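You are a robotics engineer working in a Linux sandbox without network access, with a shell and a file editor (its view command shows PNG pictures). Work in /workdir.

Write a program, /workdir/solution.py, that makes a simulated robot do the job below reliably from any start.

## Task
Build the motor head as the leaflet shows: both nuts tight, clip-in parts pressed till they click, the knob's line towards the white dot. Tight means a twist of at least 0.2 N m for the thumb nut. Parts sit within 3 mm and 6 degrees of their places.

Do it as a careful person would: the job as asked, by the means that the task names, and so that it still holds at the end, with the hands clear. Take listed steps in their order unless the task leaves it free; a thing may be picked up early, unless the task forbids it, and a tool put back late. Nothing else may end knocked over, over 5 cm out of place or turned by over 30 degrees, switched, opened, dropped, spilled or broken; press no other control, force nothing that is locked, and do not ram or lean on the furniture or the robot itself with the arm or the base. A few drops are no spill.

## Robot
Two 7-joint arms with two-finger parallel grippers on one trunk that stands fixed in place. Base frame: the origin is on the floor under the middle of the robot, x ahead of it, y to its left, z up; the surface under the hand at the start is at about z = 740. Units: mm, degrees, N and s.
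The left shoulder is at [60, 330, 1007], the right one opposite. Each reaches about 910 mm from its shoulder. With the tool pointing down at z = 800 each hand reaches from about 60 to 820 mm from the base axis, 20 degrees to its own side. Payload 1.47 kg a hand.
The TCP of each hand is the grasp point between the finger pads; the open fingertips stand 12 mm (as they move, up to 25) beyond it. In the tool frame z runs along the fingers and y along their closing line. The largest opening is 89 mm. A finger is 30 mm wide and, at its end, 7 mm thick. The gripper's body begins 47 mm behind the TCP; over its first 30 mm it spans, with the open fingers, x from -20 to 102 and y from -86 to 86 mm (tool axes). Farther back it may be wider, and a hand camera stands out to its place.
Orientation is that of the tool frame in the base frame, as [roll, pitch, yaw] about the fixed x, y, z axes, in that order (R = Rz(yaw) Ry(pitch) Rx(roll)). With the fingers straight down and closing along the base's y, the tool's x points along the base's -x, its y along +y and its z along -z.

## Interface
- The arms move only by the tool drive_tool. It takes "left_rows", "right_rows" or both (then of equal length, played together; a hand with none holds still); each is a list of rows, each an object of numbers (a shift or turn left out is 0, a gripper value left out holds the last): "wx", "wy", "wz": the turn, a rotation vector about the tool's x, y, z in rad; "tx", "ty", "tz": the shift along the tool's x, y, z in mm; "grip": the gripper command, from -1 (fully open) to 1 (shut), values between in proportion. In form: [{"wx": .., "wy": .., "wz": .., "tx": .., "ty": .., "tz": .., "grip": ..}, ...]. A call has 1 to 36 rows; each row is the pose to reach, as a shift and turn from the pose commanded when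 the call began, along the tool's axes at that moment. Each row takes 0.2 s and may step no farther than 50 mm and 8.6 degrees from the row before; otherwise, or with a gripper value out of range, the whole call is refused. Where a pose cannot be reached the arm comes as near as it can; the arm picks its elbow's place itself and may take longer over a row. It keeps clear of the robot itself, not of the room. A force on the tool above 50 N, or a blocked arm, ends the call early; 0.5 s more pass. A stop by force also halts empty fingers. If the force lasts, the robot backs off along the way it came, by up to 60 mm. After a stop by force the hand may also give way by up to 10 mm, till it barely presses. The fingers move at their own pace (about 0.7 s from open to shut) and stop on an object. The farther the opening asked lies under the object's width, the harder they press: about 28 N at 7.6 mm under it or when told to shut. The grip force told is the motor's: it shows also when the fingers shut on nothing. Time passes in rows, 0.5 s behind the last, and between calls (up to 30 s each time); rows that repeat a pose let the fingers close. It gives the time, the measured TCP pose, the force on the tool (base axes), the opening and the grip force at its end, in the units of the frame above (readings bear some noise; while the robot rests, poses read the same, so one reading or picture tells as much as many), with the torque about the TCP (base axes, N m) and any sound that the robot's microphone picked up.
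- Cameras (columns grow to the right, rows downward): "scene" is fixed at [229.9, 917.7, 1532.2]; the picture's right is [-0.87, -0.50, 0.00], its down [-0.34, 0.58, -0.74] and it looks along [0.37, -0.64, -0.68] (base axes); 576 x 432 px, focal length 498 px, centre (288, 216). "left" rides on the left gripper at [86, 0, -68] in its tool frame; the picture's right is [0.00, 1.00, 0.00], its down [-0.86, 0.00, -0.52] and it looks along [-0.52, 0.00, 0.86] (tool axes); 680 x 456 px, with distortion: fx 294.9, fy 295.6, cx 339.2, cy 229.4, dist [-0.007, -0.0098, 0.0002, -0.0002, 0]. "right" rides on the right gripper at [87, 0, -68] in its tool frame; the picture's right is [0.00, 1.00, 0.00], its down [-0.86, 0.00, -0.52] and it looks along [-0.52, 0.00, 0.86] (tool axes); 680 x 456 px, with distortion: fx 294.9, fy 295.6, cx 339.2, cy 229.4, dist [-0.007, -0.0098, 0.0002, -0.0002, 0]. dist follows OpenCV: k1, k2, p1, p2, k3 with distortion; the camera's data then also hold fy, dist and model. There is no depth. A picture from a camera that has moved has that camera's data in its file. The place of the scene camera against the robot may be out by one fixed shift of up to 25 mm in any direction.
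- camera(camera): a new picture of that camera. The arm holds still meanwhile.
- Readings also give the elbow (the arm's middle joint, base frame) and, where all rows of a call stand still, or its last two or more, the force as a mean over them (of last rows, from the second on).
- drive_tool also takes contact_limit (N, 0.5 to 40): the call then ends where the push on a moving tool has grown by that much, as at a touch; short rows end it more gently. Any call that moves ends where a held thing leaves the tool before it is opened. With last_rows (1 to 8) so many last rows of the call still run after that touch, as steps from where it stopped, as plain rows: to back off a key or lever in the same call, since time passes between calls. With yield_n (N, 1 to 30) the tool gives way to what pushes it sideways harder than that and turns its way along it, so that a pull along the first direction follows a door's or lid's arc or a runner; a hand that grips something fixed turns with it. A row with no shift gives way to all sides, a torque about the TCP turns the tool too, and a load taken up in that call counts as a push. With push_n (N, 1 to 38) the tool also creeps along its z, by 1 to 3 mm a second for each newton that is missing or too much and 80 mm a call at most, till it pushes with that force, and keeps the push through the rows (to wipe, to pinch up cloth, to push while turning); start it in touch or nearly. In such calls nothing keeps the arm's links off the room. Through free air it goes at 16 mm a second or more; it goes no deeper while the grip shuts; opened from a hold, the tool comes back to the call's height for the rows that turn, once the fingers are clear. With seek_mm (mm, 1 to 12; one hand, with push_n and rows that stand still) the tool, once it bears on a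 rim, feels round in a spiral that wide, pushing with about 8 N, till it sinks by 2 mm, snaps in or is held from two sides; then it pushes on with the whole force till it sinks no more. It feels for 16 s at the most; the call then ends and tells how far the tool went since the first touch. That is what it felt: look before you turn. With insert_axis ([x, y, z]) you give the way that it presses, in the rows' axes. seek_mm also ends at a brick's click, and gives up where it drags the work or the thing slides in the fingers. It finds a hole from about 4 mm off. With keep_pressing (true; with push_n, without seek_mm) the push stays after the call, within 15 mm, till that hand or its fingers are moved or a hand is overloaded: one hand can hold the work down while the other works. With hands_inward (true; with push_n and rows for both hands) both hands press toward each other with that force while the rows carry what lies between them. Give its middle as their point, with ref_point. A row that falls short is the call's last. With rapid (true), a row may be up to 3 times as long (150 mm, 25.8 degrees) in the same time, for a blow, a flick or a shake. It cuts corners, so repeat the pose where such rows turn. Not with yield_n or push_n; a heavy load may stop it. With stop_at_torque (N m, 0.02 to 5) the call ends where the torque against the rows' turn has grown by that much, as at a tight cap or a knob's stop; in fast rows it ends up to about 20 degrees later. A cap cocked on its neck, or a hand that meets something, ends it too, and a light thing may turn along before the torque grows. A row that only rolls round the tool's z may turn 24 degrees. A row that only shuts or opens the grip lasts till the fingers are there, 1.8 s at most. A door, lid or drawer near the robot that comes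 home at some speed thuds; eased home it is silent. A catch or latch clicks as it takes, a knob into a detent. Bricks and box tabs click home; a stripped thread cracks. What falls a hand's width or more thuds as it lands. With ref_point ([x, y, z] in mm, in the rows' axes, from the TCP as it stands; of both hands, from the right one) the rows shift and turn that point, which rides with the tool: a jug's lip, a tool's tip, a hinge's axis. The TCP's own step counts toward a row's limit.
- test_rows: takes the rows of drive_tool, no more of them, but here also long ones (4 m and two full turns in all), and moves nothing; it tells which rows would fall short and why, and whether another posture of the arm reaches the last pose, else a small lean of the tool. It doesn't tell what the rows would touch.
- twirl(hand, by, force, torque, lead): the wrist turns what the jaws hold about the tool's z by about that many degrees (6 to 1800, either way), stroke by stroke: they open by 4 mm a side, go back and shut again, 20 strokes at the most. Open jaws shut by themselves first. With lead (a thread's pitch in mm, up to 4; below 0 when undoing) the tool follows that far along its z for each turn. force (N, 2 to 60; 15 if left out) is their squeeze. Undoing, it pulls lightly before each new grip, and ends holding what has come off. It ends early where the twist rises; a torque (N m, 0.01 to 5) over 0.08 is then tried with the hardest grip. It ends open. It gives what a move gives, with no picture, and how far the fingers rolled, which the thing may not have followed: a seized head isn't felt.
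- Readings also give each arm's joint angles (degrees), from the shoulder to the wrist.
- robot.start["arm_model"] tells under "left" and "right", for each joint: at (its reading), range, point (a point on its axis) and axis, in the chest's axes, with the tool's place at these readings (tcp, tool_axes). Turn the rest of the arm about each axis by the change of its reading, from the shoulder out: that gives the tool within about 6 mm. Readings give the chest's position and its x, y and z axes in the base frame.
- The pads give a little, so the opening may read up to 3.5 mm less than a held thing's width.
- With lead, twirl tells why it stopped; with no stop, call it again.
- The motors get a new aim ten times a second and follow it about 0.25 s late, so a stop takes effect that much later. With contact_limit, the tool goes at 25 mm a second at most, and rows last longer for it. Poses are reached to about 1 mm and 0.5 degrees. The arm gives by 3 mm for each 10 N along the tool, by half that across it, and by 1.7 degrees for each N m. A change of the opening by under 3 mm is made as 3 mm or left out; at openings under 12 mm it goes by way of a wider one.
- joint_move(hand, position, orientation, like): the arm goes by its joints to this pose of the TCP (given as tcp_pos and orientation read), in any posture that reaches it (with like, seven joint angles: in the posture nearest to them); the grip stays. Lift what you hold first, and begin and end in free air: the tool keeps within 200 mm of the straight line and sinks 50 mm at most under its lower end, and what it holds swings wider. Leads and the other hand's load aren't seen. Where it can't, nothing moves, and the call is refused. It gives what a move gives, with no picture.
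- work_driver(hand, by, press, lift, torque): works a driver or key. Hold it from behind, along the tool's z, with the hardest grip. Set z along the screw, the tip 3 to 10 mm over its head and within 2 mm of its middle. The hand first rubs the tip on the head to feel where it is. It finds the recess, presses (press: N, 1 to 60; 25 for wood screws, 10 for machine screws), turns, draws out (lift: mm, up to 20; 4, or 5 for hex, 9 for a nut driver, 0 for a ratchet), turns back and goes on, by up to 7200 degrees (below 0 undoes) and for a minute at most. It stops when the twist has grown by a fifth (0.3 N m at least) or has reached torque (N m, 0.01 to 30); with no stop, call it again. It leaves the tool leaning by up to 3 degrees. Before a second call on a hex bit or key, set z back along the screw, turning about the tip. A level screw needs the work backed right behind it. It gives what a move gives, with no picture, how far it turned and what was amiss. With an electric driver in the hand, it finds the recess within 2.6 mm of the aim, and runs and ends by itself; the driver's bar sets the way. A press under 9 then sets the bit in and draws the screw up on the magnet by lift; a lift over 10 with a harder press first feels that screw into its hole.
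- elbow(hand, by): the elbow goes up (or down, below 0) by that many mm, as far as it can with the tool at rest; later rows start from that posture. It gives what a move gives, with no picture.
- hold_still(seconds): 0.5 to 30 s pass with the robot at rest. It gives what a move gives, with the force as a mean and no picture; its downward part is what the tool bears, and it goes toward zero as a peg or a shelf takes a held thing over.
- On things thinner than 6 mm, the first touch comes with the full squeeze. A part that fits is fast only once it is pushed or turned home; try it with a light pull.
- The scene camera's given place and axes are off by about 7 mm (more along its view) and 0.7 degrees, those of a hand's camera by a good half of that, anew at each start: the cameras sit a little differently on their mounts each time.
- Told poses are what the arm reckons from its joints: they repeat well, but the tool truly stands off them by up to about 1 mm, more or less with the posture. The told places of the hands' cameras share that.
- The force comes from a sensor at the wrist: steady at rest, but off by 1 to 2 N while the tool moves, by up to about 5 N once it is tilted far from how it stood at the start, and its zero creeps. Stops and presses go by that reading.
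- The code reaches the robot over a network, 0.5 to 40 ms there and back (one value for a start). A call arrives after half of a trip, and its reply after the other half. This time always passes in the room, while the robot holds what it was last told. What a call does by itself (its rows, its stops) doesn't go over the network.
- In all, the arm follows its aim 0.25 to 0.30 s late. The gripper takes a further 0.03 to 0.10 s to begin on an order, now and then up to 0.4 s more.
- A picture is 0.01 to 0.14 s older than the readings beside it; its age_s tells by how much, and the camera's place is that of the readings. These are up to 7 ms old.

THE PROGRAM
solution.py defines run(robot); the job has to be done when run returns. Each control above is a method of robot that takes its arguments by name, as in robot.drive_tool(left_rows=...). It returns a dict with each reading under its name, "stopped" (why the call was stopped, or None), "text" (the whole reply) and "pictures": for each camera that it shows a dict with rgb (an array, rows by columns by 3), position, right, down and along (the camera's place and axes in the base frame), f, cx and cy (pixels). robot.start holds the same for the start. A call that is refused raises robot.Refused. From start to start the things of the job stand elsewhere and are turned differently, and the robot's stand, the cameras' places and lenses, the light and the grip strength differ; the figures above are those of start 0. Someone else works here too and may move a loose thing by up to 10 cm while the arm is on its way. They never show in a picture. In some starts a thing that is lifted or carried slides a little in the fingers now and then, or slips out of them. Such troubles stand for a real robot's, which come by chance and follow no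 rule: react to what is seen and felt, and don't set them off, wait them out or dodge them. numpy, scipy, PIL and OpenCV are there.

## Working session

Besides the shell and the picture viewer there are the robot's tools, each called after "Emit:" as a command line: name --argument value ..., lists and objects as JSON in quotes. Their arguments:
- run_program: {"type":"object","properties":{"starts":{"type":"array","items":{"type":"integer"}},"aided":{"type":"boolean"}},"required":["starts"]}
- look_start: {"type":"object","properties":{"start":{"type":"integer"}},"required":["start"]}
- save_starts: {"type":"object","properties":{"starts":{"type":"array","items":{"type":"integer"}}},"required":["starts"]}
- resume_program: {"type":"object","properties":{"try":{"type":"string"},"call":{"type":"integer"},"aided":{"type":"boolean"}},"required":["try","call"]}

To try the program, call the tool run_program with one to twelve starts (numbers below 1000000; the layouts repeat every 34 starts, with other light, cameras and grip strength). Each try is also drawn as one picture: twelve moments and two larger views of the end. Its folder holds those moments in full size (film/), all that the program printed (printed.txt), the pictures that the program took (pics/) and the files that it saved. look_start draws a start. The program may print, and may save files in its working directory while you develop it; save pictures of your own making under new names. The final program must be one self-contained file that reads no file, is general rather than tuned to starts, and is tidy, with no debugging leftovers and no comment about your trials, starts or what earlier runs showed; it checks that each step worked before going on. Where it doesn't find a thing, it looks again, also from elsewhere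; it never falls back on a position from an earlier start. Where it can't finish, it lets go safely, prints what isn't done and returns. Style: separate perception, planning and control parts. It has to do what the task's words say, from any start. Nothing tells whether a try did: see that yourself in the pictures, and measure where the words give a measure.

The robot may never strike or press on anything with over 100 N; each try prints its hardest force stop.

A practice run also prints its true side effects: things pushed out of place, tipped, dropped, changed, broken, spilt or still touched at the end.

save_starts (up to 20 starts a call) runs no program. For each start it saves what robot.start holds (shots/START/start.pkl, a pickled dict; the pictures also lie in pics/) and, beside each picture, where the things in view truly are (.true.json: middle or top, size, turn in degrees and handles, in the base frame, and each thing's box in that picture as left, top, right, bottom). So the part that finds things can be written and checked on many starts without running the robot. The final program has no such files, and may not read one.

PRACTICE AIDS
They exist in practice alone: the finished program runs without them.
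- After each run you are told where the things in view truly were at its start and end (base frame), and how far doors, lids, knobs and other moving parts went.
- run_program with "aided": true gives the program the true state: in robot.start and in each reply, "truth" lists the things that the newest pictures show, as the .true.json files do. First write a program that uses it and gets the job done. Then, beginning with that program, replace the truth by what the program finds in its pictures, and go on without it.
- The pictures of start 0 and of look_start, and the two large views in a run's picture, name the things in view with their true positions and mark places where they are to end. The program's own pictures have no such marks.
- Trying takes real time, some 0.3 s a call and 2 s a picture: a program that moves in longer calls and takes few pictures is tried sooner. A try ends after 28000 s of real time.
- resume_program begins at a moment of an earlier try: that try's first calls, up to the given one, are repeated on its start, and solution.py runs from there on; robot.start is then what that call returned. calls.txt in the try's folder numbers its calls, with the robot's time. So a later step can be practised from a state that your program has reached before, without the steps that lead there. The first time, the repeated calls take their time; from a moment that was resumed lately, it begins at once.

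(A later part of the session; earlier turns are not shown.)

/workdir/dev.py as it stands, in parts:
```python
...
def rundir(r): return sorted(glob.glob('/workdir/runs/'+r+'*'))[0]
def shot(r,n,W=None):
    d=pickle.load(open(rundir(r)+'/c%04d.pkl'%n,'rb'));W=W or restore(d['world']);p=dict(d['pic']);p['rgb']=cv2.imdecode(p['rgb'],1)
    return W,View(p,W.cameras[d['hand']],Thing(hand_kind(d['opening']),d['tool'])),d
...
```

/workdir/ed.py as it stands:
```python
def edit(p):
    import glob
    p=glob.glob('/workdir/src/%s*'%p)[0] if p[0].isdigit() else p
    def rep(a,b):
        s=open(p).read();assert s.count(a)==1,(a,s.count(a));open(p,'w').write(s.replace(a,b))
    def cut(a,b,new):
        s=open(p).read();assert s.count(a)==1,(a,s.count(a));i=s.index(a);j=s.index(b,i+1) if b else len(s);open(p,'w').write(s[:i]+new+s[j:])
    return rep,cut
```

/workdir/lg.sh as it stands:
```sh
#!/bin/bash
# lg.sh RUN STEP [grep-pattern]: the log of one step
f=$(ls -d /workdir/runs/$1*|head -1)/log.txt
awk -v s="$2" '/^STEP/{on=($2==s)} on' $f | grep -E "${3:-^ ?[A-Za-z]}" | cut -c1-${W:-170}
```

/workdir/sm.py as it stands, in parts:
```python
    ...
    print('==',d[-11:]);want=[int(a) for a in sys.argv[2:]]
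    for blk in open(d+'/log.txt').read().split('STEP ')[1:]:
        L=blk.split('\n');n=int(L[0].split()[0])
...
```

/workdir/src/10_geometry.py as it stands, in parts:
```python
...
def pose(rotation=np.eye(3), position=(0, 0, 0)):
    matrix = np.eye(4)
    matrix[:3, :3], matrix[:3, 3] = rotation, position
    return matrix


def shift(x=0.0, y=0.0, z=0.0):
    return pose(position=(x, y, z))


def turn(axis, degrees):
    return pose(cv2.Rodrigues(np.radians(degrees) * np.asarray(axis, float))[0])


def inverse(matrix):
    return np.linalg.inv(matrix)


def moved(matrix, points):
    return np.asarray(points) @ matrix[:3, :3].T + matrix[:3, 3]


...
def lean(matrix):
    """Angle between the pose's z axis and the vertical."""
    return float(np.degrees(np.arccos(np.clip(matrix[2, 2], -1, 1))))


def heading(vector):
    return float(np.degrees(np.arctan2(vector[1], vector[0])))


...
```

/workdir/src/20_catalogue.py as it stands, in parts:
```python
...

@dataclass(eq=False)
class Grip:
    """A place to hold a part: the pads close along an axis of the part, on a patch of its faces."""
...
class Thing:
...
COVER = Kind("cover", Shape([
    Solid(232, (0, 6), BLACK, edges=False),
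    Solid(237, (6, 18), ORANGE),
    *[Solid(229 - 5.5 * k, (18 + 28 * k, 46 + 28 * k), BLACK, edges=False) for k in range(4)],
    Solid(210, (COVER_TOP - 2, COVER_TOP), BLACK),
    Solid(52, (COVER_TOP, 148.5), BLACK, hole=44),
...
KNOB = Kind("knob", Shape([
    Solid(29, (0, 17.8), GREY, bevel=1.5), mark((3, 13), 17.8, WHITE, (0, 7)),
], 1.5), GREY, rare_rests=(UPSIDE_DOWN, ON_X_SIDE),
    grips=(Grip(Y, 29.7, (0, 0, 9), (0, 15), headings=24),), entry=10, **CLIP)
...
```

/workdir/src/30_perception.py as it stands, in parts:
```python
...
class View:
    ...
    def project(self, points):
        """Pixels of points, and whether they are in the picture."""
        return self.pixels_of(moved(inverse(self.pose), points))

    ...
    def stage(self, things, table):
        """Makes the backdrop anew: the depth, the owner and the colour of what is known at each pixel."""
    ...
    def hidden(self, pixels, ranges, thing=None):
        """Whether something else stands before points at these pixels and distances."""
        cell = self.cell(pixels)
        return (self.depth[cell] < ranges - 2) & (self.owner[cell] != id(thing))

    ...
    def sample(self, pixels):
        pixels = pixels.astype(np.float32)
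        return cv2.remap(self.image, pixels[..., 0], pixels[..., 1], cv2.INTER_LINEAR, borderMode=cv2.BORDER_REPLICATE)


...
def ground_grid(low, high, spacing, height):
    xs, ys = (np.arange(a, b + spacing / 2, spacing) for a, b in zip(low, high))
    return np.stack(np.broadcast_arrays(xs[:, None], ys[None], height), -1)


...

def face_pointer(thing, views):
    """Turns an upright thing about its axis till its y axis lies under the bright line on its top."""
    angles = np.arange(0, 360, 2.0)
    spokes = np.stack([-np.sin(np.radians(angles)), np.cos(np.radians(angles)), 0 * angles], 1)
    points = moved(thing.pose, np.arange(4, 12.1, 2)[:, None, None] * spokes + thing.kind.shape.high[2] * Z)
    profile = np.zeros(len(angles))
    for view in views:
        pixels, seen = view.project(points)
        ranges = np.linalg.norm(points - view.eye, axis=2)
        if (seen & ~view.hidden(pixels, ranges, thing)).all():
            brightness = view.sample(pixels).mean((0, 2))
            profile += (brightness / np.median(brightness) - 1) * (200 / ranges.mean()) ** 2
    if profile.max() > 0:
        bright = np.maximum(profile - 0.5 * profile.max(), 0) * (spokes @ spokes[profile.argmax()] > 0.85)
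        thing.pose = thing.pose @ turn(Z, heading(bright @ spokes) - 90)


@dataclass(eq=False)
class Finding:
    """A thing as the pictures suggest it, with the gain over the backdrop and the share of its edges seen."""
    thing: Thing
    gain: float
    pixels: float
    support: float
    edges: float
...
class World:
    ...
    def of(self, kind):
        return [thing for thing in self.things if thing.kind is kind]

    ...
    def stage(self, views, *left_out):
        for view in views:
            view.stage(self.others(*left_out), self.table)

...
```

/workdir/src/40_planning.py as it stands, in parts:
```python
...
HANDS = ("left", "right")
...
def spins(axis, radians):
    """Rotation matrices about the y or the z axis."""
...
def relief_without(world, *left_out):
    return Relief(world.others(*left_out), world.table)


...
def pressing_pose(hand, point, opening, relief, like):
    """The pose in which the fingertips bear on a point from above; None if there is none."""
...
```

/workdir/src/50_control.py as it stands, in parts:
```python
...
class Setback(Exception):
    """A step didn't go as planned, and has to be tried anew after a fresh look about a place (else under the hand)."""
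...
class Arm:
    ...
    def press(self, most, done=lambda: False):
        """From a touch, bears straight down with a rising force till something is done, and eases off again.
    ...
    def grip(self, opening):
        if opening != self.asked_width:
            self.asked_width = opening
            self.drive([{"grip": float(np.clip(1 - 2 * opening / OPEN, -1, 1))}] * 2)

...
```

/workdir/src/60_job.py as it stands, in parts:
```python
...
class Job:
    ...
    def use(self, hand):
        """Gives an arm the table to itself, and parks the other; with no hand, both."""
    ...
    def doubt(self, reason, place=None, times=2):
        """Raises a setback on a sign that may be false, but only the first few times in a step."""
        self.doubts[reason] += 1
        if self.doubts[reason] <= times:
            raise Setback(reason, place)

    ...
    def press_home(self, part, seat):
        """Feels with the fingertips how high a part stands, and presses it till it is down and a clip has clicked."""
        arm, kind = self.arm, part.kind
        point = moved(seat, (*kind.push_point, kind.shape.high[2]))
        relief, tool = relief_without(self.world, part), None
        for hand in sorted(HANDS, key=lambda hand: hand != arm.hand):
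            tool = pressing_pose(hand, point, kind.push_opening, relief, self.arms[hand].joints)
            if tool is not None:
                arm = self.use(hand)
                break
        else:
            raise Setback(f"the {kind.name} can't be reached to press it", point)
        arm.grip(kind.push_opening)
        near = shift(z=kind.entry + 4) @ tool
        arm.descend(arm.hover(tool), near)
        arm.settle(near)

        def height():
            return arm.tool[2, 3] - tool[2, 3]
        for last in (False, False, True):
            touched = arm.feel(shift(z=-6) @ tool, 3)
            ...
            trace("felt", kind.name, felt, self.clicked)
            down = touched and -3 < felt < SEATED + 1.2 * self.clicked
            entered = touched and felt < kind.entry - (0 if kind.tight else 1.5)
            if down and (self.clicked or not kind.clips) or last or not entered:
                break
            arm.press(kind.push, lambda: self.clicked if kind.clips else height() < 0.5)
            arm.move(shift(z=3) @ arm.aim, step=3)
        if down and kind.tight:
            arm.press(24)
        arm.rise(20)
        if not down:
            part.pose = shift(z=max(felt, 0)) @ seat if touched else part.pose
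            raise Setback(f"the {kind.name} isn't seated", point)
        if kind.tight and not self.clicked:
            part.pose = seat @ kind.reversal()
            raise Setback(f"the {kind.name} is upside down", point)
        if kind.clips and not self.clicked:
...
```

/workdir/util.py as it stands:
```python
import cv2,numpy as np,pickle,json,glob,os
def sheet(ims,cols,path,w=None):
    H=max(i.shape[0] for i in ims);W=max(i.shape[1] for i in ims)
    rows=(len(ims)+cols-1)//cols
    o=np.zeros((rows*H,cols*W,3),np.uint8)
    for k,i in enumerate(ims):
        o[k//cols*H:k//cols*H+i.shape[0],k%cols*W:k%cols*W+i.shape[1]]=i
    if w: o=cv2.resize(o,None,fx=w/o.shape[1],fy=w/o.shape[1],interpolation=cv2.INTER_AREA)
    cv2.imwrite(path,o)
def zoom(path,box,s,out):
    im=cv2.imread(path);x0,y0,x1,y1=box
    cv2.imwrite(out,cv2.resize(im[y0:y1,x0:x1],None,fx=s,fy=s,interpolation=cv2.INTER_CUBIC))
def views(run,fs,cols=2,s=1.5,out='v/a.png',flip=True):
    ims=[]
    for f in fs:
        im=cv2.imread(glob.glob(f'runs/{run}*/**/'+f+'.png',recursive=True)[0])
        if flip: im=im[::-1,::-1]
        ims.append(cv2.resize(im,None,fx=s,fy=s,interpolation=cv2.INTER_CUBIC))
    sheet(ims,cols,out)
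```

```bash
cd /workdir && grep -n "class View" -A95 src/30_perception.py | head -150
```

```text
59:class View:
60-    """One picture of a hand's camera, freed of distortion, with what is known to be in it."""
61-
62-    def __init__(self, picture, camera, hand):
63-        self.camera, self.hand = camera, hand
64-        axes = np.stack([picture["right"], picture["down"], picture["along"]], 1)
65-        self.told = pose(Rotation.from_matrix(axes).as_matrix(), picture["position"])
66-        self.focal = np.array([picture["f"], picture.get("fy", picture["f"])], np.float32)
67-        self.middle = np.array([picture["cx"], picture["cy"]], np.float32) - 0.5
68-        lens = np.array([[self.focal[0], 0, self.middle[0]], [0, self.focal[1], self.middle[1]], [0, 0, 1]])
69-        self.size = np.array(picture["rgb"].shape[1::-1])
70-        maps = cv2.initUndistortRectifyMap(lens, np.asarray(picture.get("dist", np.zeros(5)), float), None, lens,
71-                                           tuple(self.size), cv2.CV_32FC1)
72-        straight = cv2.remap(picture["rgb"].astype(np.float32), *maps, cv2.INTER_CUBIC, borderMode=cv2.BORDER_REPLICATE)
73-        self.image = cv2.GaussianBlur(np.clip(straight, 0, 255), (0, 0), 0.6)
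74-        small = cv2.resize(self.image, tuple(self.size // COARSE), interpolation=cv2.INTER_AREA)
75-        hue, saturation, value = hue_saturation_value(small)
76-        brown = (hue > 15) & (hue < 42) & (saturation > 0.22) & (saturation < 0.58) & (value > 60)
77-        if brown.mean() > 0.06:
78-            camera.table_tone = np.median(small[brown], 0)
79-        self.colours = label_colours(small, camera.table_tone)
80-        self.bare = (self.colours == TABLE) & (np.abs(small.mean(2) / camera.table_tone.mean() - 0.97) < 0.25)
81-        self.stage([], None)
82-
83-    @property
84-    def pose(self):
85-        return self.told @ self.camera.offset
86-
87-    @property
88-    def eye(self):
89-        return self.pose[:3, 3]
90-
91-    def project(self, points):
92-        """Pixels of points, and whether they are in the picture."""
93-        return self.pixels_of(moved(inverse(self.pose), points))
94-
95-    def pixels_of(self, local):
96-        depth = np.maximum(local[..., 2], 1)
97-        u, v = (local[..., k] / depth * self.focal[k] + self.middle[k] for k in (0, 1))
98-        return np.stack([u, v], -1), (depth > 15) & (u > 3) & (v > 3) & (u < self.size[0] - 4) & (v < self.size[1] - 4)
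99-
100-    def rays(self, low, high):
101-        """The lines of sight through a window of the backdrop."""
102-        cells = np.stack(np.meshgrid(np.arange(low[0], high[0]), np.arange(low[1], high[1])), -1)
103-        flat = ((cells + 0.5) * COARSE - 0.5 - self.middle) / self.focal
104-        return unit(np.concatenate([flat, np.ones_like(flat[..., :1])], -1)) @ self.pose[:3, :3].T
105-
106-    def stage(self, things, table):
107-        """Makes the backdrop anew: the depth, the owner and the colour of what is known at each pixel."""
108-        shape = self.colours.shape
109-        self.depth, self.owner = np.full(shape, np.inf, np.float32), np.zeros(shape, np.int64)
110-        self.shown = np.full(shape, ANY, np.int8)
111-        if table is not None:
112-            rays = self.rays((0, 0), shape[::-1])
113-            ground = self.eye + rays * (TABLE_TOP - self.eye[2]) / np.minimum(rays[..., 2:], -1e-3)
114-            self.shown[table.inset(ground) > 0] = TABLE
115-        for thing in [self.hand, *things]:
116-            self.paint(thing)
117-
118-    def paint(self, thing):
119-        """Adds a thing to the backdrop."""
120-        back, to_camera = inverse(thing.pose), inverse(self.pose) @ thing.pose
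121-        eye = moved(back, self.eye)
122-        for solid in thing.kind.shape.solids:
123-            local = moved(to_camera, solid.hull_points())
124-            if local[:, 2].max() < 15 or (thing is self.hand and solid.clearance(eye) < 10):
125-                continue
126-            pixels = (local[:, :2] / np.maximum(local[:, 2:], 5) * self.focal + self.middle) / COARSE
127-            low, high = (np.clip(p, 0, self.size // COARSE).astype(int) for p in (pixels.min(0), pixels.max(0) + 1))
128-            if (high <= low).any():
129-                continue
130-            rays = self.rays(low, high).reshape(-1, 3) @ back[:3, :3].T
131-            depth = solid.hit(eye, np.where(np.abs(rays) < 1e-9, 1e-9, rays)).reshape((high - low)[::-1])
132-            window = np.s_[low[1]:high[1], low[0]:high[0]]
133-            nearer = depth < self.depth[window]
134-            self.depth[window][nearer], self.owner[window][nearer] = depth[nearer], id(thing)
135-            self.shown[window][nearer] = solid.colour
136-
137-    def cell(self, pixels):
138-        """Indices into the backdrop."""
139-        return tuple(np.clip((pixels[..., k] + 0.5) / COARSE, 0, int(self.size[k]) // COARSE - 1).astype(int) for k in (1, 0))
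140-
141-    def hidden(self, pixels, ranges, thing=None):
142-        """Whether something else stands before points at these pixels and distances."""
143-        cell = self.cell(pixels)
144-        return (self.depth[cell] < ranges - 2) & (self.owner[cell] != id(thing))
145-
146-    def gain(self, colour, pixels):
147-        """How much better a colour explains pixels than the backdrop does."""
148-        cell = self.cell(pixels)
149-        return LIKELIHOOD[colour, self.colours[cell]] - LIKELIHOOD[self.shown[cell], self.colours[cell]]
150-
151-    def sample(self, pixels):
152-        pixels = pixels.astype(np.float32)
153-        return cv2.remap(self.image, pixels[..., 0], pixels[..., 1], cv2.INTER_LINEAR, borderMode=cv2.BORDER_REPLICATE)
154-
```

```bash
cd /workdir && cat > /tmp/k1.py <<'E'
from dev import *
import re
def top(v,t,size=220,half=20):
    g=np.linspace(-half,half,size);P=np.stack([*np.meshgrid(g,-g),np.full((size,size),17.8)],-1)
    px,_=v.project(moved(t.pose,P));im=cv2.remap(v.image,px[...,0].astype('f'),px[...,1].astype('f'),cv2.INTER_CUBIC)
    im=np.clip(im,0,255).astype(np.uint8)[...,::-1].copy();cv2.line(im,(size//2,0),(size//2,25),(0,0,255));cv2.circle(im,(size//2,size//2),2,(0,0,255),-1);cv2.circle(im,(size//2,size//2),int(14.5/half*size/2),(0,255,0))
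    return im
rows=[]
for r in ['026_start34','026_start57','023_start36','023_start38']:
    L=open(rundir(r)+'/log.txt').read().split('STEP 16')[1].split('STEP')[0]
    ns=[int(n) for n in re.findall(r'#(\d+) camera',L)][-5:]
    row=[]
    for n in ns:
        W,v,d=shot(r,n);t=W.of(KNOB)[0];im=top(v,t);cv2.putText(im,'%s %d r%.0f'%(r[-2:],n,np.linalg.norm(v.eye-t.centre)),(2,215),0,.45,(255,255,0));row.append(im)
    rows.append(np.hstack(row+[row[0]*0]*(5-len(row))))
cv2.imwrite('v/a.png',np.vstack(rows))
E
./py /tmp/k1.py
```

```text
(no output)
```

View /workdir/v/a.png

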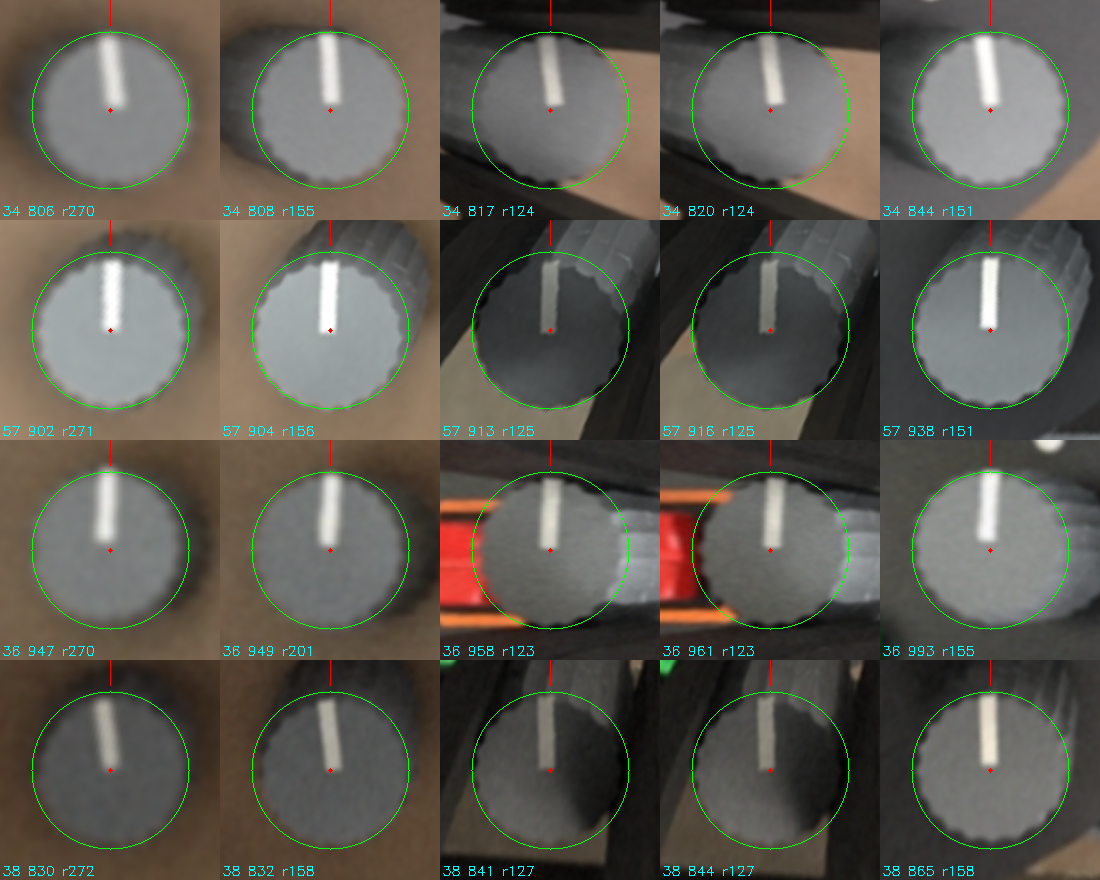

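```bash
cd /workdir && cat > /tmp/e.py <<'E'
from ed import edit
rep,cut=edit('30')
cut('def face_pointer(','@dataclass(eq=False)\nclass Finding','''def face_pointer(thing, views):
    """Turns an upright thing about its axis till its y axis runs along the bright line on its top."""
    def brightness(points):
        points, total = moved(thing.pose, points + thing.kind.shape.high[2] * Z), np.zeros(points.shape[:2])
        for view in views:
            pixels, seen = view.project(points)
            ranges = np.linalg.norm(points - view.eye, axis=2)
            if (seen & ~view.hidden(pixels, ranges, thing)).all():
                values = view.sample(pixels).mean(2)
                total += (values / np.median(values) - 1) * (200 / ranges.mean()) ** 4
        return total
    spokes = spins("z", np.radians(np.arange(0, 360, 4.0)))[..., 1]
    profile = brightness(np.arange(4, 12.1, 2)[:, None, None] * spokes).mean(0)
    if profile.max() > 0:
        thing.pose = thing.pose @ turn(Z, heading(spokes[profile.argmax()]) - 90)
        strip = ground_grid((-4.5, 2.5), (4.5, 10.5), 0.25, 0)
        for _ in range(2):
            cuts = brightness(strip)
            weights = np.maximum(cuts - (cuts.max(0) + np.median(cuts, 0)) / 2, 0) + 1e-9
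            slope = np.polyfit(strip[0, :, 1], np.average(strip[..., 0], 0, weights), 1)[0]
            thing.pose = thing.pose @ turn(Z, -np.degrees(np.arctan(slope)))


''')
E
./py /tmp/e.py; grep -n "def ground_grid" -A6 src/*; grep -n "def heading" -A4 src/*; grep -n "^def \|^class " src/10*
cat > /tmp/k2.py <<'E'
from dev import *
import re
for r in ['026_start34','026_start57','023_start36','023_start38']:
    L=open(rundir(r)+'/log.txt').read().split('STEP 16')[1].split('STEP')[0]
    ns=[int(n) for n in re.findall(r'#(\d+) camera',L)][-5:]
    o=[]
    for n in ns:
        W,v,d=shot(r,n);t=W.of(KNOB)[0];W.stage([v],t)
        h=[]
        for dx,dy,a in [(0,0,0),(1,0,40),(-1,1,100),(0,-1,200)]:
            k=Thing(KNOB,shift(dx,dy)@t.pose@turn(Z,a));face_pointer(k,[v]);h.append(heading(k.pose[:3,0]))
        o.append('%s m%.1f'%(np.round(h,1),heading(t.pose[:3,0])))
    print(r,'cover %.1f'%heading(W.of(COVER)[0].pose[:3,0]),*o,sep='\n   ')
E
./py /tmp/k2.py
```

```text
src/30_perception.py:167:def ground_grid(low, high, spacing, height):
src/30_perception.py-168-    xs, ys = (np.arange(a, b + spacing / 2, spacing) for a, b in zip(low, high))
src/30_perception.py-169-    return np.stack(np.broadcast_arrays(xs[:, None], ys[None], height), -1)
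src/30_perception.py-170-
src/30_perception.py-171-
src/30_perception.py-172-def find_table(views):
src/30_perception.py-173-    """Finds the table's borders as long straight edges in its plane, on which the pictures agree."""
src/10_geometry.py:78:def heading(vector):
src/10_geometry.py-79-    return float(np.degrees(np.arctan2(vector[1], vector[0])))
src/10_geometry.py-80-
src/10_geometry.py-81-
src/10_geometry.py-82-def roll_pitch_yaw(matrix):
25:def pose(rotation=np.eye(3), position=(0, 0, 0)):
31:def shift(x=0.0, y=0.0, z=0.0):
35:def turn(axis, degrees):
39:def inverse(matrix):
43:def moved(matrix, points):
47:def unit(vectors):
51:def dot(a, b):
55:def rotation_vector(matrix):
59:def angle_between(a, b):
64:def distance(a, b):
68:def apart(a, b):
73:def lean(matrix):
78:def heading(vector):
82:def roll_pitch_yaw(matrix):
88:def between(a, b, share):
94:def twisted(matrix, twist, centre):
102:class Solid:
215:def spread(half, spacing):
221:class Shape:
026_start34
   cover -90.2
   [-94.9 -94.8 -94.7 -94.9] m-102.2
   [-96.7 -96.4 -96.4 -96.7] m-99.4
   [-82.6 -83.1 -82.2 -82.5] m-90.3
   [-82.7 -83.4 -82.4 -82.6] m-90.3
   [-83.  -82.4 -83.4 -83.1] m-90.2
026_start57
   cover -89.9
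   [-122.4 -122.6 -122.2 -122.6] m-121.6
   [-123.2 -123.2 -123.  -123.2] m-120.9
   [-93.1 -93.  -93.3 -93.2] m-90.1
   [-93.2 -93.2 -93.2 -93.2] m-90.1
   [-91.4 -91.5 -91.3 -91.4] m-89.9
023_start36
   cover -90.1
   [-6.9 -6.9 -6.7 -7. ] m-4.1
   [-7.  -7.  -6.9 -7. ] m-2.5
   [-93.8 -93.3 -93.8 -93.8] m-90.1
   [-93.8 -93.3 -93.9 -93.8] m-90.0
   [-93.7 -93.4 -93.7 -93.7] m-90.1
023_start38
   cover -86.3
   [46.4 46.2 46.8 46.2] m38.7
   [47.1 47.2 46.9 47.1] m40.0
   [-84.6 -84.7 -85.3 -84.7] m-86.0
   [-85.4 -85.4 -85.7 -85.4] m-86.4
   [-84.5 -84.5 -84.6 -84.5] m-86.3
```

```bash
cd /workdir && cat > /tmp/e.py <<'E'
from ed import edit
rep,cut=edit('60')
rep('''            self.doubt(f"the {part.kind.name} has slid in the fingers", times=3)
''','''            self.doubt(f"the {part.kind.name} has slid in the fingers", times=3)
        if part.kind is KNOB:
            face_pointer(part, [view])
            arm.part_in_hand = inverse(arm.tool) @ part.pose
''')
rep('''        if aside > 2.4 or angle > 4.5:''','''        if aside > 2.4 or angle > 5:''')
E
./py /tmp/e.py; W=175 ./lg.sh 026_start57 4 '.' | tail -32; W=175 ./lg.sh 026_start34 4 '.' | tail -16
```

```text
  #398 811s r drive 6r tx=2.42 tz=4.20  p[581.9 238.  797. ] F[-3.9 -4.8  9.3] w22.1  
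  #399 814s r drive 8r tx=6.09 ty=3.71 tz=2.43  p[581.1 237.3 796.5] F[1.8 2.6 9.1] w22.1  
  #400 816s r drive 11r tx=8.50 ty=5.13 tz=5.20  p[580.1 236.2 795.2] F[ 7.   7.5 13.6] w22.1  
  #401 819s r drive 9r tx=-15.73 ty=-7.14 tz=-12.80  p[581.1 237.  795.6] F[ 2.2  2.8 -0.9] w22.1  
 shoved 4.79
  #402 821s r drive 10r tx=5.39 tz=9.34 contact_limit=12.0 p[581.3 236.9 795.5] F[-0.2 -0.5  0.8] w22.1 STOP 
 lowered relay 4.69
  #403 822s r drive 2r grip=0.28  p[581.3 236.9 795.5] F[ 0.1 -0.9 -0.4] w32.0  
  #404 824s r drive 6r tx=-12.50 tz=-21.65  p[581.2 236.8 820.7] F[ 0.1 -1.  -0.2] w32.0  
  #405 826s r drive 7r tx=-66.04 ty=-0.39 tz=-111.23  p[581.8 237.2 949.7] F[ 0.2 -1.3 -0.2] w32.0  
  #406 827s r drive 2r grip=1.00  p[581.6 237.2 949.9] F[ 0.1 -1.1 -0.6] w0.0  
  #407 830s r joint dq1 p[582.7 253.9 949.6] F[ 0.2 -1.2 -0.5] w0.0  
  #408 837s r drive 30r tx=-64.50 tz=111.72 contact_limit=6 p[582.4 254.5 820.6] F[ 0.2 -1.3 -0.4] w0.0  
  #409 839s r drive 18r tx=-10.00 tz=17.32 contact_limit=3 p[582.4 254.9 811. ] F[ 0.  -1.3  0.4] w0.0 STOP 
 felt relay 4.28 False
  #410 841s r drive 4r tx=-1.28 ty=-0.14 tz=2.73  p[582.4 255.  810.9] F[-1.3 -2.9  3.5] w0.0  
  #411 842s r drive 6r tx=-4.65 ty=1.33 tz=2.45  p[582.2 254.8 810.8] F[1.6 0.8 5.8] w0.0  
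  #412 845s r drive 8r tx=-6.24 ty=2.15 tz=4.25  p[580.6 253.  810.6] F[-0.1  0.1 12. ] w0.0  
  #413 847s r drive 8r tx=-4.85 ty=1.66 tz=5.52  p[580.1 252.7 810.2] F[-2.2 -0.5 18.5] w0.0  
  #414 849s r drive 8r tx=-5.03 ty=1.71 tz=5.70  p[580.7 253.1 806.9] F[ 0.3  2.4 20.5] w0.0  heard: snap
  #415 852s r drive 10r tx=18.16 ty=-6.14 tz=-18.15  p[580.7 252.9 807.1] F[ 0.  -1.7  0.3] w0.0  
  #416 853s r drive 2r tx=1.50 tz=-2.60  p[580.6 253.  810.3] F[ 0.1 -1.3 -0.6] w0.0  
  #417 854s r drive 9r tx=-2.76 ty=-0.57 tz=9.00 contact_limit=3 p[581.4 253.5 807.4] F[ 0.2 -1.2  0.4] w0.0 STOP 
 felt relay 0.68 True
  #418 856s r drive 4r tx=-1.31 ty=0.16 tz=2.71  p[581.4 253.5 807.3] F[-1.  -2.8  3.6] w0.0  
  #419 857s r drive 6r tx=-4.29 ty=1.03 tz=2.60  p[581.3 253.4 807.3] F[ 0.7 -1.1  5.9] w0.0  
  #420 860s r drive 9r tx=-7.59 ty=2.60 tz=3.41  p[580.4 252.3 807.1] F[4.3 3.  9.9] w0.0  
  #421 862s r drive 8r tx=-5.72 ty=2.78 tz=5.07  p[580.1 251.4 807. ] F[ 3.9  4.7 15.9] w0.0  
  #422 864s r drive 9r tx=17.04 ty=-5.24 tz=-14.46  p[580.  251.1 807.1] F[ 0.1 -1.2  0.4] w0.0  
  #423 866s r drive 5r tx=10.00 tz=-17.32  p[580.2 251.3 826.6] F[-0.1 -1.4 -0.3] w0.0  
  #424 868s r drive 7r tx=61.40 ty=0.14 tz=-106.27  p[580.2 251.4 949.8] F[-0.1 -1.5 -0.4] w0.0  
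 TRUE relay [581. 254. 764.] in deck [ 63. -62.   9.] yaw 1.0 tilt 5.0 model off [ 0.1 -0.  -1. ]
  #299 622s l drive 5r tx=-1.22 ty=1.79 tz=3.35  p[543.2 117.4 807.4] F[-0.8  0.   9. ] w0.0  
  #300 624s l drive 7r tx=-1.61 ty=2.83 tz=5.05  p[542.9 117.7 807.3] F[-0.3  0.4 15.3] w0.0  
  #301 626s l drive 7r tx=-1.71 ty=3.20 tz=5.40  p[542.  117.3 807. ] F[ 0.5  0.6 21.7] w0.0  
  #302 628s l drive 7r tx=-2.36 ty=2.13 tz=5.70  p[541.4 117.4 803.1] F[ 4.8 -1.9 22.1] w0.0  heard: snap
  #303 630s l drive 8r tx=6.33 ty=-8.25 tz=-18.10  p[541.3 117.4 803.5] F[ 0.3 -0.2  0.9] w0.0  
  #304 631s l drive 2r tz=-3.00  p[541.2 117.7 805.4] F[ 0.3 -0.4 -0.3] w0.0  
  #305 633s l drive 10r tx=0.82 ty=-2.06 tz=9.88 contact_limit=3 p[541.7 117.6 803.3] F[ 0.1 -0.1  0.5] w0.0 STOP 
 felt relay 1.08 True
  #306 634s l drive 4r tx=-0.34 ty=0.23 tz=3.00  p[542.1 117.3 803. ] F[-1.8  0.7  5.1] w0.0  
  #307 636s l drive 6r tx=-2.18 ty=2.29 tz=3.70  p[541.9 117.3 803. ] F[ 1.5 -0.7  7.7] w0.0  
  #308 638s l drive 8r tx=-3.61 ty=2.96 tz=5.90  p[541.5 117.8 802.8] F[ 2.7 -2.8 14.6] w0.0  
  #309 640s l drive 6r tx=-1.69 ty=2.36 tz=4.95  p[541.2 118.  802.8] F[ 3.9 -2.6 21. ] w0.0  
  #310 642s l drive 8r tx=6.96 ty=-7.23 tz=-16.97  p[540.8 118.5 803. ] F[ 0.2 -0.7  0.4] w0.0  
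  #311 644s l drive 5r tz=-20.00  p[541.2 118.5 823.1] F[ 0.3 -0.2 -0.4] w0.0  
  #312 646s l drive 7r tx=-0.48 ty=-0.13 tz=-122.45  p[541.  118.7 945.2] F[ 0.4 -0.2 -0.3] w0.0  
 TRUE relay [544. 118. 763.] in deck [ 62. -62.   8.] yaw 0.0 tilt 2.0 model off [-0.4 -0.9 -0. ]
```

```bash
cd /workdir && cat > /tmp/e.py <<'E'
from ed import edit
rep,cut=edit('60')
cut('''        arm, kind = self.arm, part.kind
        point = moved(seat''','''        arm.grip(kind.push_opening)''','''        kind, relief = part.kind, relief_without(self.world, part)
        point = moved(seat, (*kind.push_point, kind.shape.high[2]))
        tools = {hand: pressing_pose(hand, point, kind.push_opening, relief, self.arms[hand].joints) for hand in HANDS}
        hands = [hand for hand in HANDS if tools[hand] is not None]
        if not hands:
            raise Setback(f"the {kind.name} can't be reached to press it", point)
        arm = self.use(max(hands, key=lambda hand: lean(tools[hand]) + 5 * (hand == self.arm.hand)))
        tool = tools[arm.hand]
''')
rep("arm.press(24)","arm.press(38)")
E
./py /tmp/e.py; ./py sm.py 02 10 2>/dev/null | grep -v "^==" | tail -14;  W=175 ./lg.sh 026_start35 10 '.' | head -90
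```

```text
STEP 10 motor mount call 644 sim 1299 cpu 158
TRANSFER motor mount [ 691.68 -364.9   747.5 ] lean 0 right tilt 15>15 w42 to motor
  #645 1302s r drive 2r grip=-1.00  p[670.3  98.6 948.3] F[-0.6 -0.9  0. ] w89.0  
  #646 1304s r joint dq1 p[ 694.8 -366.6  936.5] F[-0.8 -1.2  0.3] w89.0  
  #647 camera
 track motor mount q5.3 s0.81 d[ 0.3 -0.1  0. ] r[ 0.  0. -0.] i134_motor_mount
  #648 1311s r drive 28r tx=-32.40 ty=-1.37 tz=123.53 contact_limit=6 p[ 696.  -363.8  808.3] F[-0.6 -0.8  0.3] w89.0  
  #649 camera
 track motor mount q6.0 s0.75 d[ 0.24 -0.16  0.  ] r[ 0.  0. -0.] i135_motor_mount
  #650 1312s r drive 2r grip=-0.17  p[ 696.  -363.8  808.3] F[-0.7 -0.8  0.2] w51.8  
  #651 1313s r drive 2r tx=0.08 ty=1.65 tz=-0.49  p[ 695.3 -365.1  809.3] F[-0.8 -0.7  0.2] w51.8  
  #652 1316s r drive 9r tx=-9.32 tz=34.77 contact_limit=5 p[ 696.1 -365.6  772.7] F[-0.9 -0.8  0.4] w51.8  
  #653 1317s r drive 5r tx=-1.04 tz=3.86 contact_limit=5 p[ 696.  -365.7  768.5] F[-0.9 -0.8  0.1] w51.8  
  #654 1318s r drive 2r grip=0.12  p[ 696.1 -365.6  768.9] F[-0.7 -0.8  0.4] w40.3  
  #655 1320s r drive 5r tx=5.18 tz=-19.32  p[ 695.9 -365.6  788.8] F[-0.8 -0.7  0. ] w40.3  
  #656 1322s r drive 9r tx=41.80 ty=0.15 tz=-155.63  p[ 695.8 -365.5  950.5] F[-0.7 -0.7  0.4] w40.3  
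  #657 1324s r joint dq1 p[667.3  95.2 950.3] F[-0.6 -0.9  0.1] w40.3  
  #658 camera
 track motor q3.0 s0.91 d[ 1.38 -0.49  0.  ] r[-0.   -0.    0.01] i136_motor
 hand motor mount q5.1 s0.60 d[0.24 0.21 0.26] r[-0.02 -0.21 -0.  ]; q5.2 s0.62 d[0.23 0.32 0.24] r[-0.05  0.18 -0.01]; i137_hand
 hold motor mount change 0.30 s0.60 q5.1 dw0.0
 HELD motor mount true-model in tool [-0.   1.4  0.9] tilt 0/0 yaw -43.0/48.8
  #660 1326s r drive 7r tx=-5.76 ty=1.17 tz=24.86 contact_limit=6 p[668.8  93.5 923.6] F[-0.7 -0.9  0. ] w40.3  
  #661 camera
 track motor q2.9 s0.85 d[-0.19  0.08  0.  ] r[-0. -0. -0.] i138_motor
 hand motor mount q5.0 s0.56 d[0.17 0.08 0.19] r[-0.03 -0.48 -0.01]; q5.1 s0.57 d[0.19 0.1  0.21] r[-0.05 -0.64 -0.01]; i139_hand
 hold motor mount change 0.22 s0.56 q5.0 dw0.0
 HELD motor mount true-model in tool [ 0.9 -0.3 -0.6] tilt 0/0 yaw -43.0/48.7
  #663 1328s r drive 2r tx=-1.40 ty=-0.17 tz=4.80  p[668.8  93.7 918.7] F[-0.8 -0.8 -0.2] w40.3  
  #664 1329s r drive 6r tx=-3.62 tz=13.52 contact_limit=2 p[669.   93.7 904.7] F[-0.9 -0.7  0.1] w40.3  
  #665 1332s r drive 21r tx=-5.95 tz=22.22 contact_limit=2 p[668.8  93.6 897.6] F[-0.5 -0.9  0.4] w40.3 STOP 
 peck motor mount aim [0. 0.] at [ 0.17  0.19 12.2 ] gap 0.0
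  #666 1333s r drive 3r tx=1.65 ty=-0.90 tz=-2.66  p[669.   95.1 900.8] F[-0.8 -0.8 -0.1] w40.3  
  #667 1335s r drive 17r tx=-4.71 tz=17.58 contact_limit=2 p[669.4  94.8 897. ] F[-1.  -1.2  0.1] w39.7 STOP 
 peck motor mount aim [-0.9 -0.9] at [-0.99 -0.47 11.6 ] gap 0.0
  #668 1336s r drive 3r tx=-0.83 ty=-0.21 tz=-3.33  p[667.3  94.1 900.6] F[-0.5 -0.7 -0.1] w39.7  
  #669 1337s r drive 16r tx=-4.56 tz=17.00 contact_limit=2 p[668.   93.8 897.3] F[-0.3 -1.   0.9] w39.7 STOP 
 peck motor mount aim [ 0.76 -1.11] at [ 0.73 -0.43 11.9 ] gap 0.0
  #670 1338s r drive 3r tx=2.58 ty=2.16 tz=-2.42  p[670.4  93.8 900.6] F[-0.8 -0.9  0. ] w39.7  
  #671 1340s r drive 16r tx=-4.63 tz=17.29 contact_limit=2 p[670.2  94.2 897.4] F[-0.9 -0.6  0.1] w39.7 STOP 
 peck motor mount aim [-1.11  1.04] at [-1.32  0.47 12.  ] gap 0.0
  #672 1341s r drive 3r tx=-1.10 ty=0.20 tz=-3.40  p[669.   91.9 900.9] F[-0.9 -0.7 -0.1] w39.7  
  #673 1343s r drive 16r tx=-4.66 tz=17.39 contact_limit=2 p[668.7  92.4 897.6] F[-0.9 -0.7 -0.1] w39.7 STOP 
 peck motor mount aim [0.84 1.24] at [ 0.93  1.13 12.2 ] gap 0.0
  #674 1344s r drive 4r tx=1.73 ty=-3.25 tz=-2.64  p[668.   95.7 901.6] F[-0.8 -0.9  0. ] w39.7  
  #675 1346s r drive 17r tx=-4.71 tz=17.58 contact_limit=2 p[668.4  95.8 897.6] F[-0.7 -1.1  0. ] w39.7 STOP 
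 peck motor mount aim [-0.15 -2.01] at [-0.72 -1.86 12.2 ] gap 0.0
  #676 1347s r drive 3r tx=-1.31 ty=1.86 tz=-3.46  p[667.2  93.  901.2] F[-0.9 -0.8 -0.3] w39.7  
  #677 1349s r drive 17r tx=-4.71 tz=17.58 contact_limit=2 p[667.3  93.5 896.5] F[-0.9 -0.8  0.5] w39.7 STOP 
 peck motor mount aim [ 2.01 -0.15] at [ 1.48 -0.57 11.1 ] gap 0.0
  #678 1350s r drive 3r tx=1.32 ty=-1.73 tz=-2.75  p[666.5  95.  899.6] F[-0.5 -1.  -0.2] w39.7  
  #679 1351s r drive 16r tx=-4.43 tz=16.52 contact_limit=2 p[666.5  94.8 897.9] F[-0.7 -0.9  0.2] w39.7 STOP 
 peck motor mount aim [ 1.45 -1.88] at [ 1.41 -2.09 12.5 ] gap 0.0
  #680 1353s r drive 4r tx=2.50 ty=3.61 tz=-2.43  p[670.5  92.8 901.3] F[-1.1 -0.8 -0.2] w39.7  
  #681 1354s r drive 17r tx=-4.79 tz=17.87 contact_limit=2 p[670.   92.5 897.7] F[-0.5 -0.7  0.2] w39.7 STOP 
 peck motor mount aim [-0.34  1.73] at [-0.21  1.77 12.3 ] gap 0.0
  #682 1355s r drive 3r tx=2.46 ty=-2.14 tz=-2.45  p[670.2  94.8 900.9] F[-0.8 -0.8 -0.1] w39.7  
  #683 1358s r drive 17r tx=-4.74 tz=17.68 contact_limit=2 p[670.6  95.4 893.5] F[-0.8 -0.8 -0.1] w43.2 STOP 
 peck motor mount aim [-2.08 -0.41] at [-2.32 -0.3   8.1 ] gap 0.0
  #684 1360s r drive 13r tx=-3.65 tz=13.62 contact_limit=6 p[670.9  95.3 892.5] F[-0.8 -1.   0.6] w44.2 STOP 
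 lowered motor mount 7.1
  #685 1361s r drive 2r grip=-0.17  p[670.9  95.3 892.5] F[-0.7 -0.8  0.1] w51.8  
  #686 1362s r drive 6r tx=6.47 tz=-24.15  p[670.6  95.  917. ] F[-0.8 -0.9  0. ] w51.8  
  #687 1364s r drive 3r tx=7.52 ty=0.44 tz=-28.01  p[670.5  94.8 946.6] F[-0.9 -0.8 -0.1] w51.8  
  #688 1365s r drive 2r grip=0.41  p[670.5  94.9 946.6] F[-0.8 -0.7  0. ] w25.9  
  #689 1366s r drive 2r tx=3.08 ty=0.55 tz=-1.74 wx=-0.02 wz=0.06  p[673.   95.8 948.6] F[-0.8 -0.9 -0.1] w25.9  
  #690 1368s r drive 8r tx=-8.15 tz=30.43 contact_limit=6 p[673.   95.9 916.8] F[-0.9 -0.9  0. ] w25.9  
  #691 1371s r drive 21r tx=-6.21 tz=23.18 contact_limit=3 p[673.6  96.1 907.8] F[-0.6 -0.5  0.8] w25.9 STOP 
 felt motor mount 8.32 False
  #692 1372s r drive 4r tx=-0.20 ty=0.17 tz=3.05  p[673.8  96.3 907.6] F[-1.2 -0.8  3.4] w25.9  
  #693 1374s r drive 5r tx=-1.22 tz=4.54  p[674.5  96.6 907.1] F[-0.7 -0.8  7.1] w26.2  
  #694 1376s r drive 7r tx=-4.88 ty=0.17 tz=5.27  p[674.1  96.4 907.1] F[ 2.6  1.8 11.7] w26.2  
  #695 1378s r drive 5r tx=-2.48 ty=-0.09 tz=4.05  p[673.9  96.4 907.4] F[ 2.8  2.  15.8] w26.2  
  #696 1380s r drive 8r tx=9.65 ty=-0.19 tz=-16.26  p[674.   96.5 907.6] F[-0.9 -1.   0.7] w25.9  
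  #697 1381s r drive 2r tx=0.78 tz=-2.90  p[673.9  96.4 910.6] F[-1.  -0.7 -0.2] w25.9  
  #698 1383s r drive 16r tx=-5.35 ty=-0.06 tz=16.08 contact_limit=3 p[674.3  96.5 907.4] F[-0.5 -0.5  0.6] w25.9 STOP 
 felt motor mount 7.92 False
  #699 1384s r drive 4r tx=-0.22 ty=0.12 tz=3.05  p[674.5  96.7 907.3] F[-1.1 -0.9  3.4] w25.9  
  #700 1386s r drive 5r tx=-1.19 tz=4.44  p[675.   97.2 906.8] F[-0.8 -0.8  7. ] w26.2  
  #701 1387s r drive 7r tx=-4.78 ty=0.87 tz=5.24  p[674.6  97.  906.8] F[ 2.7  2.2 11.3] w26.2  
  #702 1389s r drive 6r tx=-2.26 ty=0.81 tz=4.21  p[674.5  96.8 906.8] F[ 2.8  2.9 15.8] w26.2  
  #703 1391s r drive 8r tx=9.16 ty=-1.84 tz=-16.09  p[674.8  96.9 907. ] F[-0.1 -0.5  0.6] w25.9  
  #704 1392s r drive 2r tx=0.78 tz=-2.90  p[675.   97.1 910. ] F[-0.7 -0.7 -0.3] w25.9  
  #705 1394s r drive 15r tx=-5.89 ty=-0.01 tz=15.32 contact_limit=3 p[674.7  96.9 907.2] F[-0.4 -0.6  0.9] w25.9 STOP 
 felt motor mount 7.72 False
  #706 1396s r drive 5r tx=5.18 tz=-19.32  p[674.4  96.5 927.2] F[-0.9 -1.  -0.2] w25.9  
  #707 1396s r drive 2r tx=5.66 ty=0.21 tz=-21.00  p[674.4  96.5 949.8] F[-0.7 -0.9  0.2] w25.9  
SETBACK the motor mount isn't seated call 707
  #709 1398s r drive 4r tx=3.86 ty=-0.03 tz=-14.50  p[674.5  96.6 963.8] F[-0.7 -1.  -0.2] w25.9  
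  #710 1401s r joint dq6 p[ 552.4 -344.3 1029.5] F[-1.1 -0.8  0. ] w25.9  
```

```bash
cd /workdir && for r in 023 026; do ./py sm.py $r 10 ; done; for r in 023_start36 023_start38 026_start34 026_start57 026_start51; do echo $r; W=140 ./lg.sh $r 10 'peck|HELD|contact_limit=[234] .*STOP|grip=0.[01]' | head -14; done
```

```text
== 023_start36
10 mount Tl0>0* <mount slipped out of the fingers> TRUE [ -0. -1. 123.5] yaw 61.0 tilt 3.0  Tl3>15* 7.1 low-0.4 f9.1 <pose is now the measured one> Tl1>15* -2.2 low-2.2 f-2.9 TRUE [ 1. -0. 116.5] yaw 150.0 tilt 0.0 
== 023_start38
10 mount Tl15>15* -2.9 low-2.9 f-2.4 TRUE [ 0. 0. 116.5] yaw 105.0 tilt 0.0 
== 023_start39
== 023_start42
== 023_start45
== 023_start50
== 026_start34
10 mount Tr15>15* 12.1 11.6 10.6 9.6 low4.2 f6.4 f0.3 lies0.3/0.0 TRUE [ 0. 0. 116.5] yaw 16.0 tilt 0.0 
== 026_start35
10 mount Tr15>15* 12.2 11.6 11.9 12.0 12.2 12.2 11.1 12.5 12.3 8.1 low7.1 f8.3 f7.9 f7.7 <motor mount isn't seated> Tl0>0* <mount has slid in the fingers> <to put the motor mount down> <to put the motor mount down> <to put the motor mount down> <to put the motor mount down> <to put the motor mount down> <to put the motor mount down> <to put the motor mount down> <to put the motor mount down> <to put the motor mount down> <to 
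== 026_start42
== 026_start51
10 mount Tl30>30* -1.4 low-1.4 f0.9 lies0.3/0.0 TRUE [ -0. -2. 116.5] yaw 176.0 tilt 0.0 
== 026_start54
== 026_start57
10 mount Tl0>0* 12.5 11.8 11.5 13.2 10.8 9.4 low-1.6 f1.3 lies1.0/0.0 TRUE [ 0. 0. 117.5] yaw 59.0 tilt 0.0 
023_start36
  #631 1278s l drive 2r grip=0.10  p[472.   91.3 765.6] F[-0.7  0.2  0.6] w40.5  
 HELD motor mount true-model in tool [-1.9  0.5 -0. ] tilt 0/0 yaw -30.0/15.1
 HELD motor mount true-model in tool [-1.4  0.6 -0.4] tilt 0/0 yaw -30.0/15.1
  #642 1294s l drive 21r tz=23.50 contact_limit=4 p[655.2 228.5 887.6] F[ 0.9 -0.7  0.7] w42.0 STOP stopped in row 15 (left hand): the held 
  #661 1324s l drive 2r grip=0.10  p[647.4 228.  886.8] F[0.2 1.6 0.1] w42.9  
 HELD motor mount true-model in tool [-0.6 -0.  -1. ] tilt 2/180 yaw -104.0/-44.9
 HELD motor mount true-model in tool [-0.7  0.3 -0.9] tilt 2/180 yaw -104.0/-44.7
  #672 1338s l drive 21r tx=6.08 tz=22.70 contact_limit=4 p[656.  229.  893.2] F[-0.5 -0.1  0.3] w42.3 STOP 
 peck motor mount aim [0. 0.] at [ 0.19 -0.14  7.08] gap 0.0
  #680 1353s l drive 22r tz=24.50 contact_limit=3 p[656.8 228.  908.2] F[0.3 0.3 0.8] w31.2 STOP 
  #705 1396s l drive 2r grip=0.10  p[656.8 226.2 886.1] F[1.4 0.  0.5] w42.3  
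 HELD motor mount true-model in tool [-0.1 -0.5 -1.4] tilt 3/0 yaw 60.0/164.9
 HELD motor mount true-model in tool [ 0.5 -0.4 -1.2] tilt 3/0 yaw 60.0/164.9
 peck motor mount aim [0. 0.] at [-0.37  0.28 -2.17] gap 0.0
023_start38
  #566 1130s l drive 2r grip=0.10  p[ 553.1 -232.4  769.1] F[-0.6 -0.3 -0.5] w40.4  stops so far: 1, the hardest at 50 N
 HELD motor mount true-model in tool [-1.1  0.1 -0.2] tilt 0/0 yaw 18.0/-175.9
 HELD motor mount true-model in tool [-1.6  0.1 -0.3] tilt 0/0 yaw 18.0/-176.0
 peck motor mount aim [0. 0.] at [ 0.25 -0.53 -2.9 ] gap 0.0
  #584 1161s l drive 22r tz=24.50 contact_limit=3 p[592.  283.3 896.7] F[ 0.3  0.2 -0.2] w31.2 STOP stops so far: 1, the hardest at 50 N
026_start34
  #568 1153s r drive 2r grip=0.12  p[ 649.1 -262.9  769.4] F[ 0.3 -0.2  1.4] w39.6  
 HELD motor mount true-model in tool [ 0.5  0.7 -0.3] tilt 0/0 yaw -77.0/44.7
 HELD motor mount true-model in tool [ 1.   0.  -0.1] tilt 0/0 yaw -77.0/44.6
  #579 1168s r drive 21r tx=-5.95 tz=22.22 contact_limit=2 p[608.6 183.9 898. ] F[ 0.  -0.3  0.3] w39.6 STOP 
 peck motor mount aim [0. 0.] at [-0.44  0.28 12.1 ] gap 0.0
  #581 1170s r drive 17r tx=-4.68 tz=17.48 contact_limit=2 p[607.6 183.7 897.5] F[ 0.4 -0.4 -0.1] w39.6 STOP 
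 peck motor mount aim [ 0.89 -0.88] at [ 0.41 -0.29 11.6 ] gap 0.0
  #583 1173s r drive 16r tx=-4.56 tz=17.00 contact_limit=2 p[608.  182.4 896.5] F[-0.3 -0.1  0.2] w39.6 STOP 
 peck motor mount aim [1.06 1.06] at [ 1.05  0.92 10.6 ] gap 0.0
  #585 1176s r drive 16r tx=-5.08 ty=-0.17 tz=16.86 contact_limit=2 p[608.8 183.3 895.5] F[ 0.1 -0.2  0. ] w39.6 STOP 
 peck motor mount aim [-0.54  1.59] at [-0.16  0.84  9.6 ] gap 0.0
  #593 1191s r drive 21r tx=-6.21 tz=23.18 contact_limit=3 p[611.1 187.3 905.9] F[0.  0.  0.6] w26.0 STOP 
  #599 1199s r drive 9r tx=-0.70 ty=-0.08 tz=9.46 contact_limit=3 p[610.5 185.8 899.8] F[ 0.5 -0.4 -0.1] w26.0 STOP 
026_start57
  #636 1279s l drive 2r grip=0.12  p[507.3 114.8 766.2] F[-0.4  0.2  1.2] w40.3  
 HELD motor mount true-model in tool [-0.9  0.5 -0.4] tilt 0/0 yaw -38.0/-120.1
 HELD motor mount true-model in tool [-0.9 -0.3  0. ] tilt 0/0 yaw -38.0/-120.1
  #647 1296s l drive 21r tz=23.00 contact_limit=2 p[644.  317.6 895.2] F[-0.4  0.3  0.7] w40.3 STOP 
 peck motor mount aim [0. 0.] at [ 0.06  0.18 12.5 ] gap 0.0
  #649 1299s l drive 17r tz=18.50 contact_limit=2 p[643.1 318.2 894.5] F[0.1 0.2 1.3] w40.0 STOP 
 peck motor mount aim [-0.25 -1.25] at [-0.54 -0.72 11.8 ] gap 0.0
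  #651 1301s l drive 16r tz=17.80 contact_limit=2 p[643.9 316.4 894.2] F[-0.6  0.7  1.1] w40.0 STOP 
 peck motor mount aim [ 1.5  -0.25] at [ 1.26  0.09 11.5 ] gap 0.0
  #653 1304s l drive 16r tz=17.50 contact_limit=2 p[645.6 317.9 895.9] F[-0.6  0.4  0.7] w40.0 STOP 
 peck motor mount aim [-0.5  1.5] at [-0.25  1.78 13.2 ] gap 0.0
  #655 1307s l drive 17r tz=19.20 contact_limit=2 p[642.8 316.5 893.5] F[-0.7  0.6  0.8] w42.9 STOP 
 peck motor mount aim [ 1.  -1.5] at [ 1.16 -1.01 10.8 ] gap 0.0
  #657 1310s l drive 15r tz=16.80 contact_limit=2 p[642.3 317.  892.1] F[ 1.   0.6 -0.2] w43.2 STOP 
026_start51
  #681 1404s l drive 2r grip=0.12  p[ 646.8 -234.   771.6] F[ 0.3 -0.2  0.9] w40.2  
 HELD motor mount true-model in tool [ 0.5 -0.8  1.1] tilt 0/0 yaw 84.0/-60.1
 HELD motor mount true-model in tool [ 0.3 -0.6  0.4] tilt 0/0 yaw 84.0/-60.0
  #693 1423s l drive 21r tx=-11.50 tz=19.92 contact_limit=2 p[655.2 230.6 886.7] F[ 0.1 -0.9  1.1] w43.3 STOP 
 peck motor mount aim [0. 0.] at [-0.43  0.13 -1.4 ] gap 0.0
  #700 1436s l drive 21r tz=24.00 contact_limit=3 p[655.9 231.2 897.2] F[-0.2  0.   1.3] w26.5 STOP 
```

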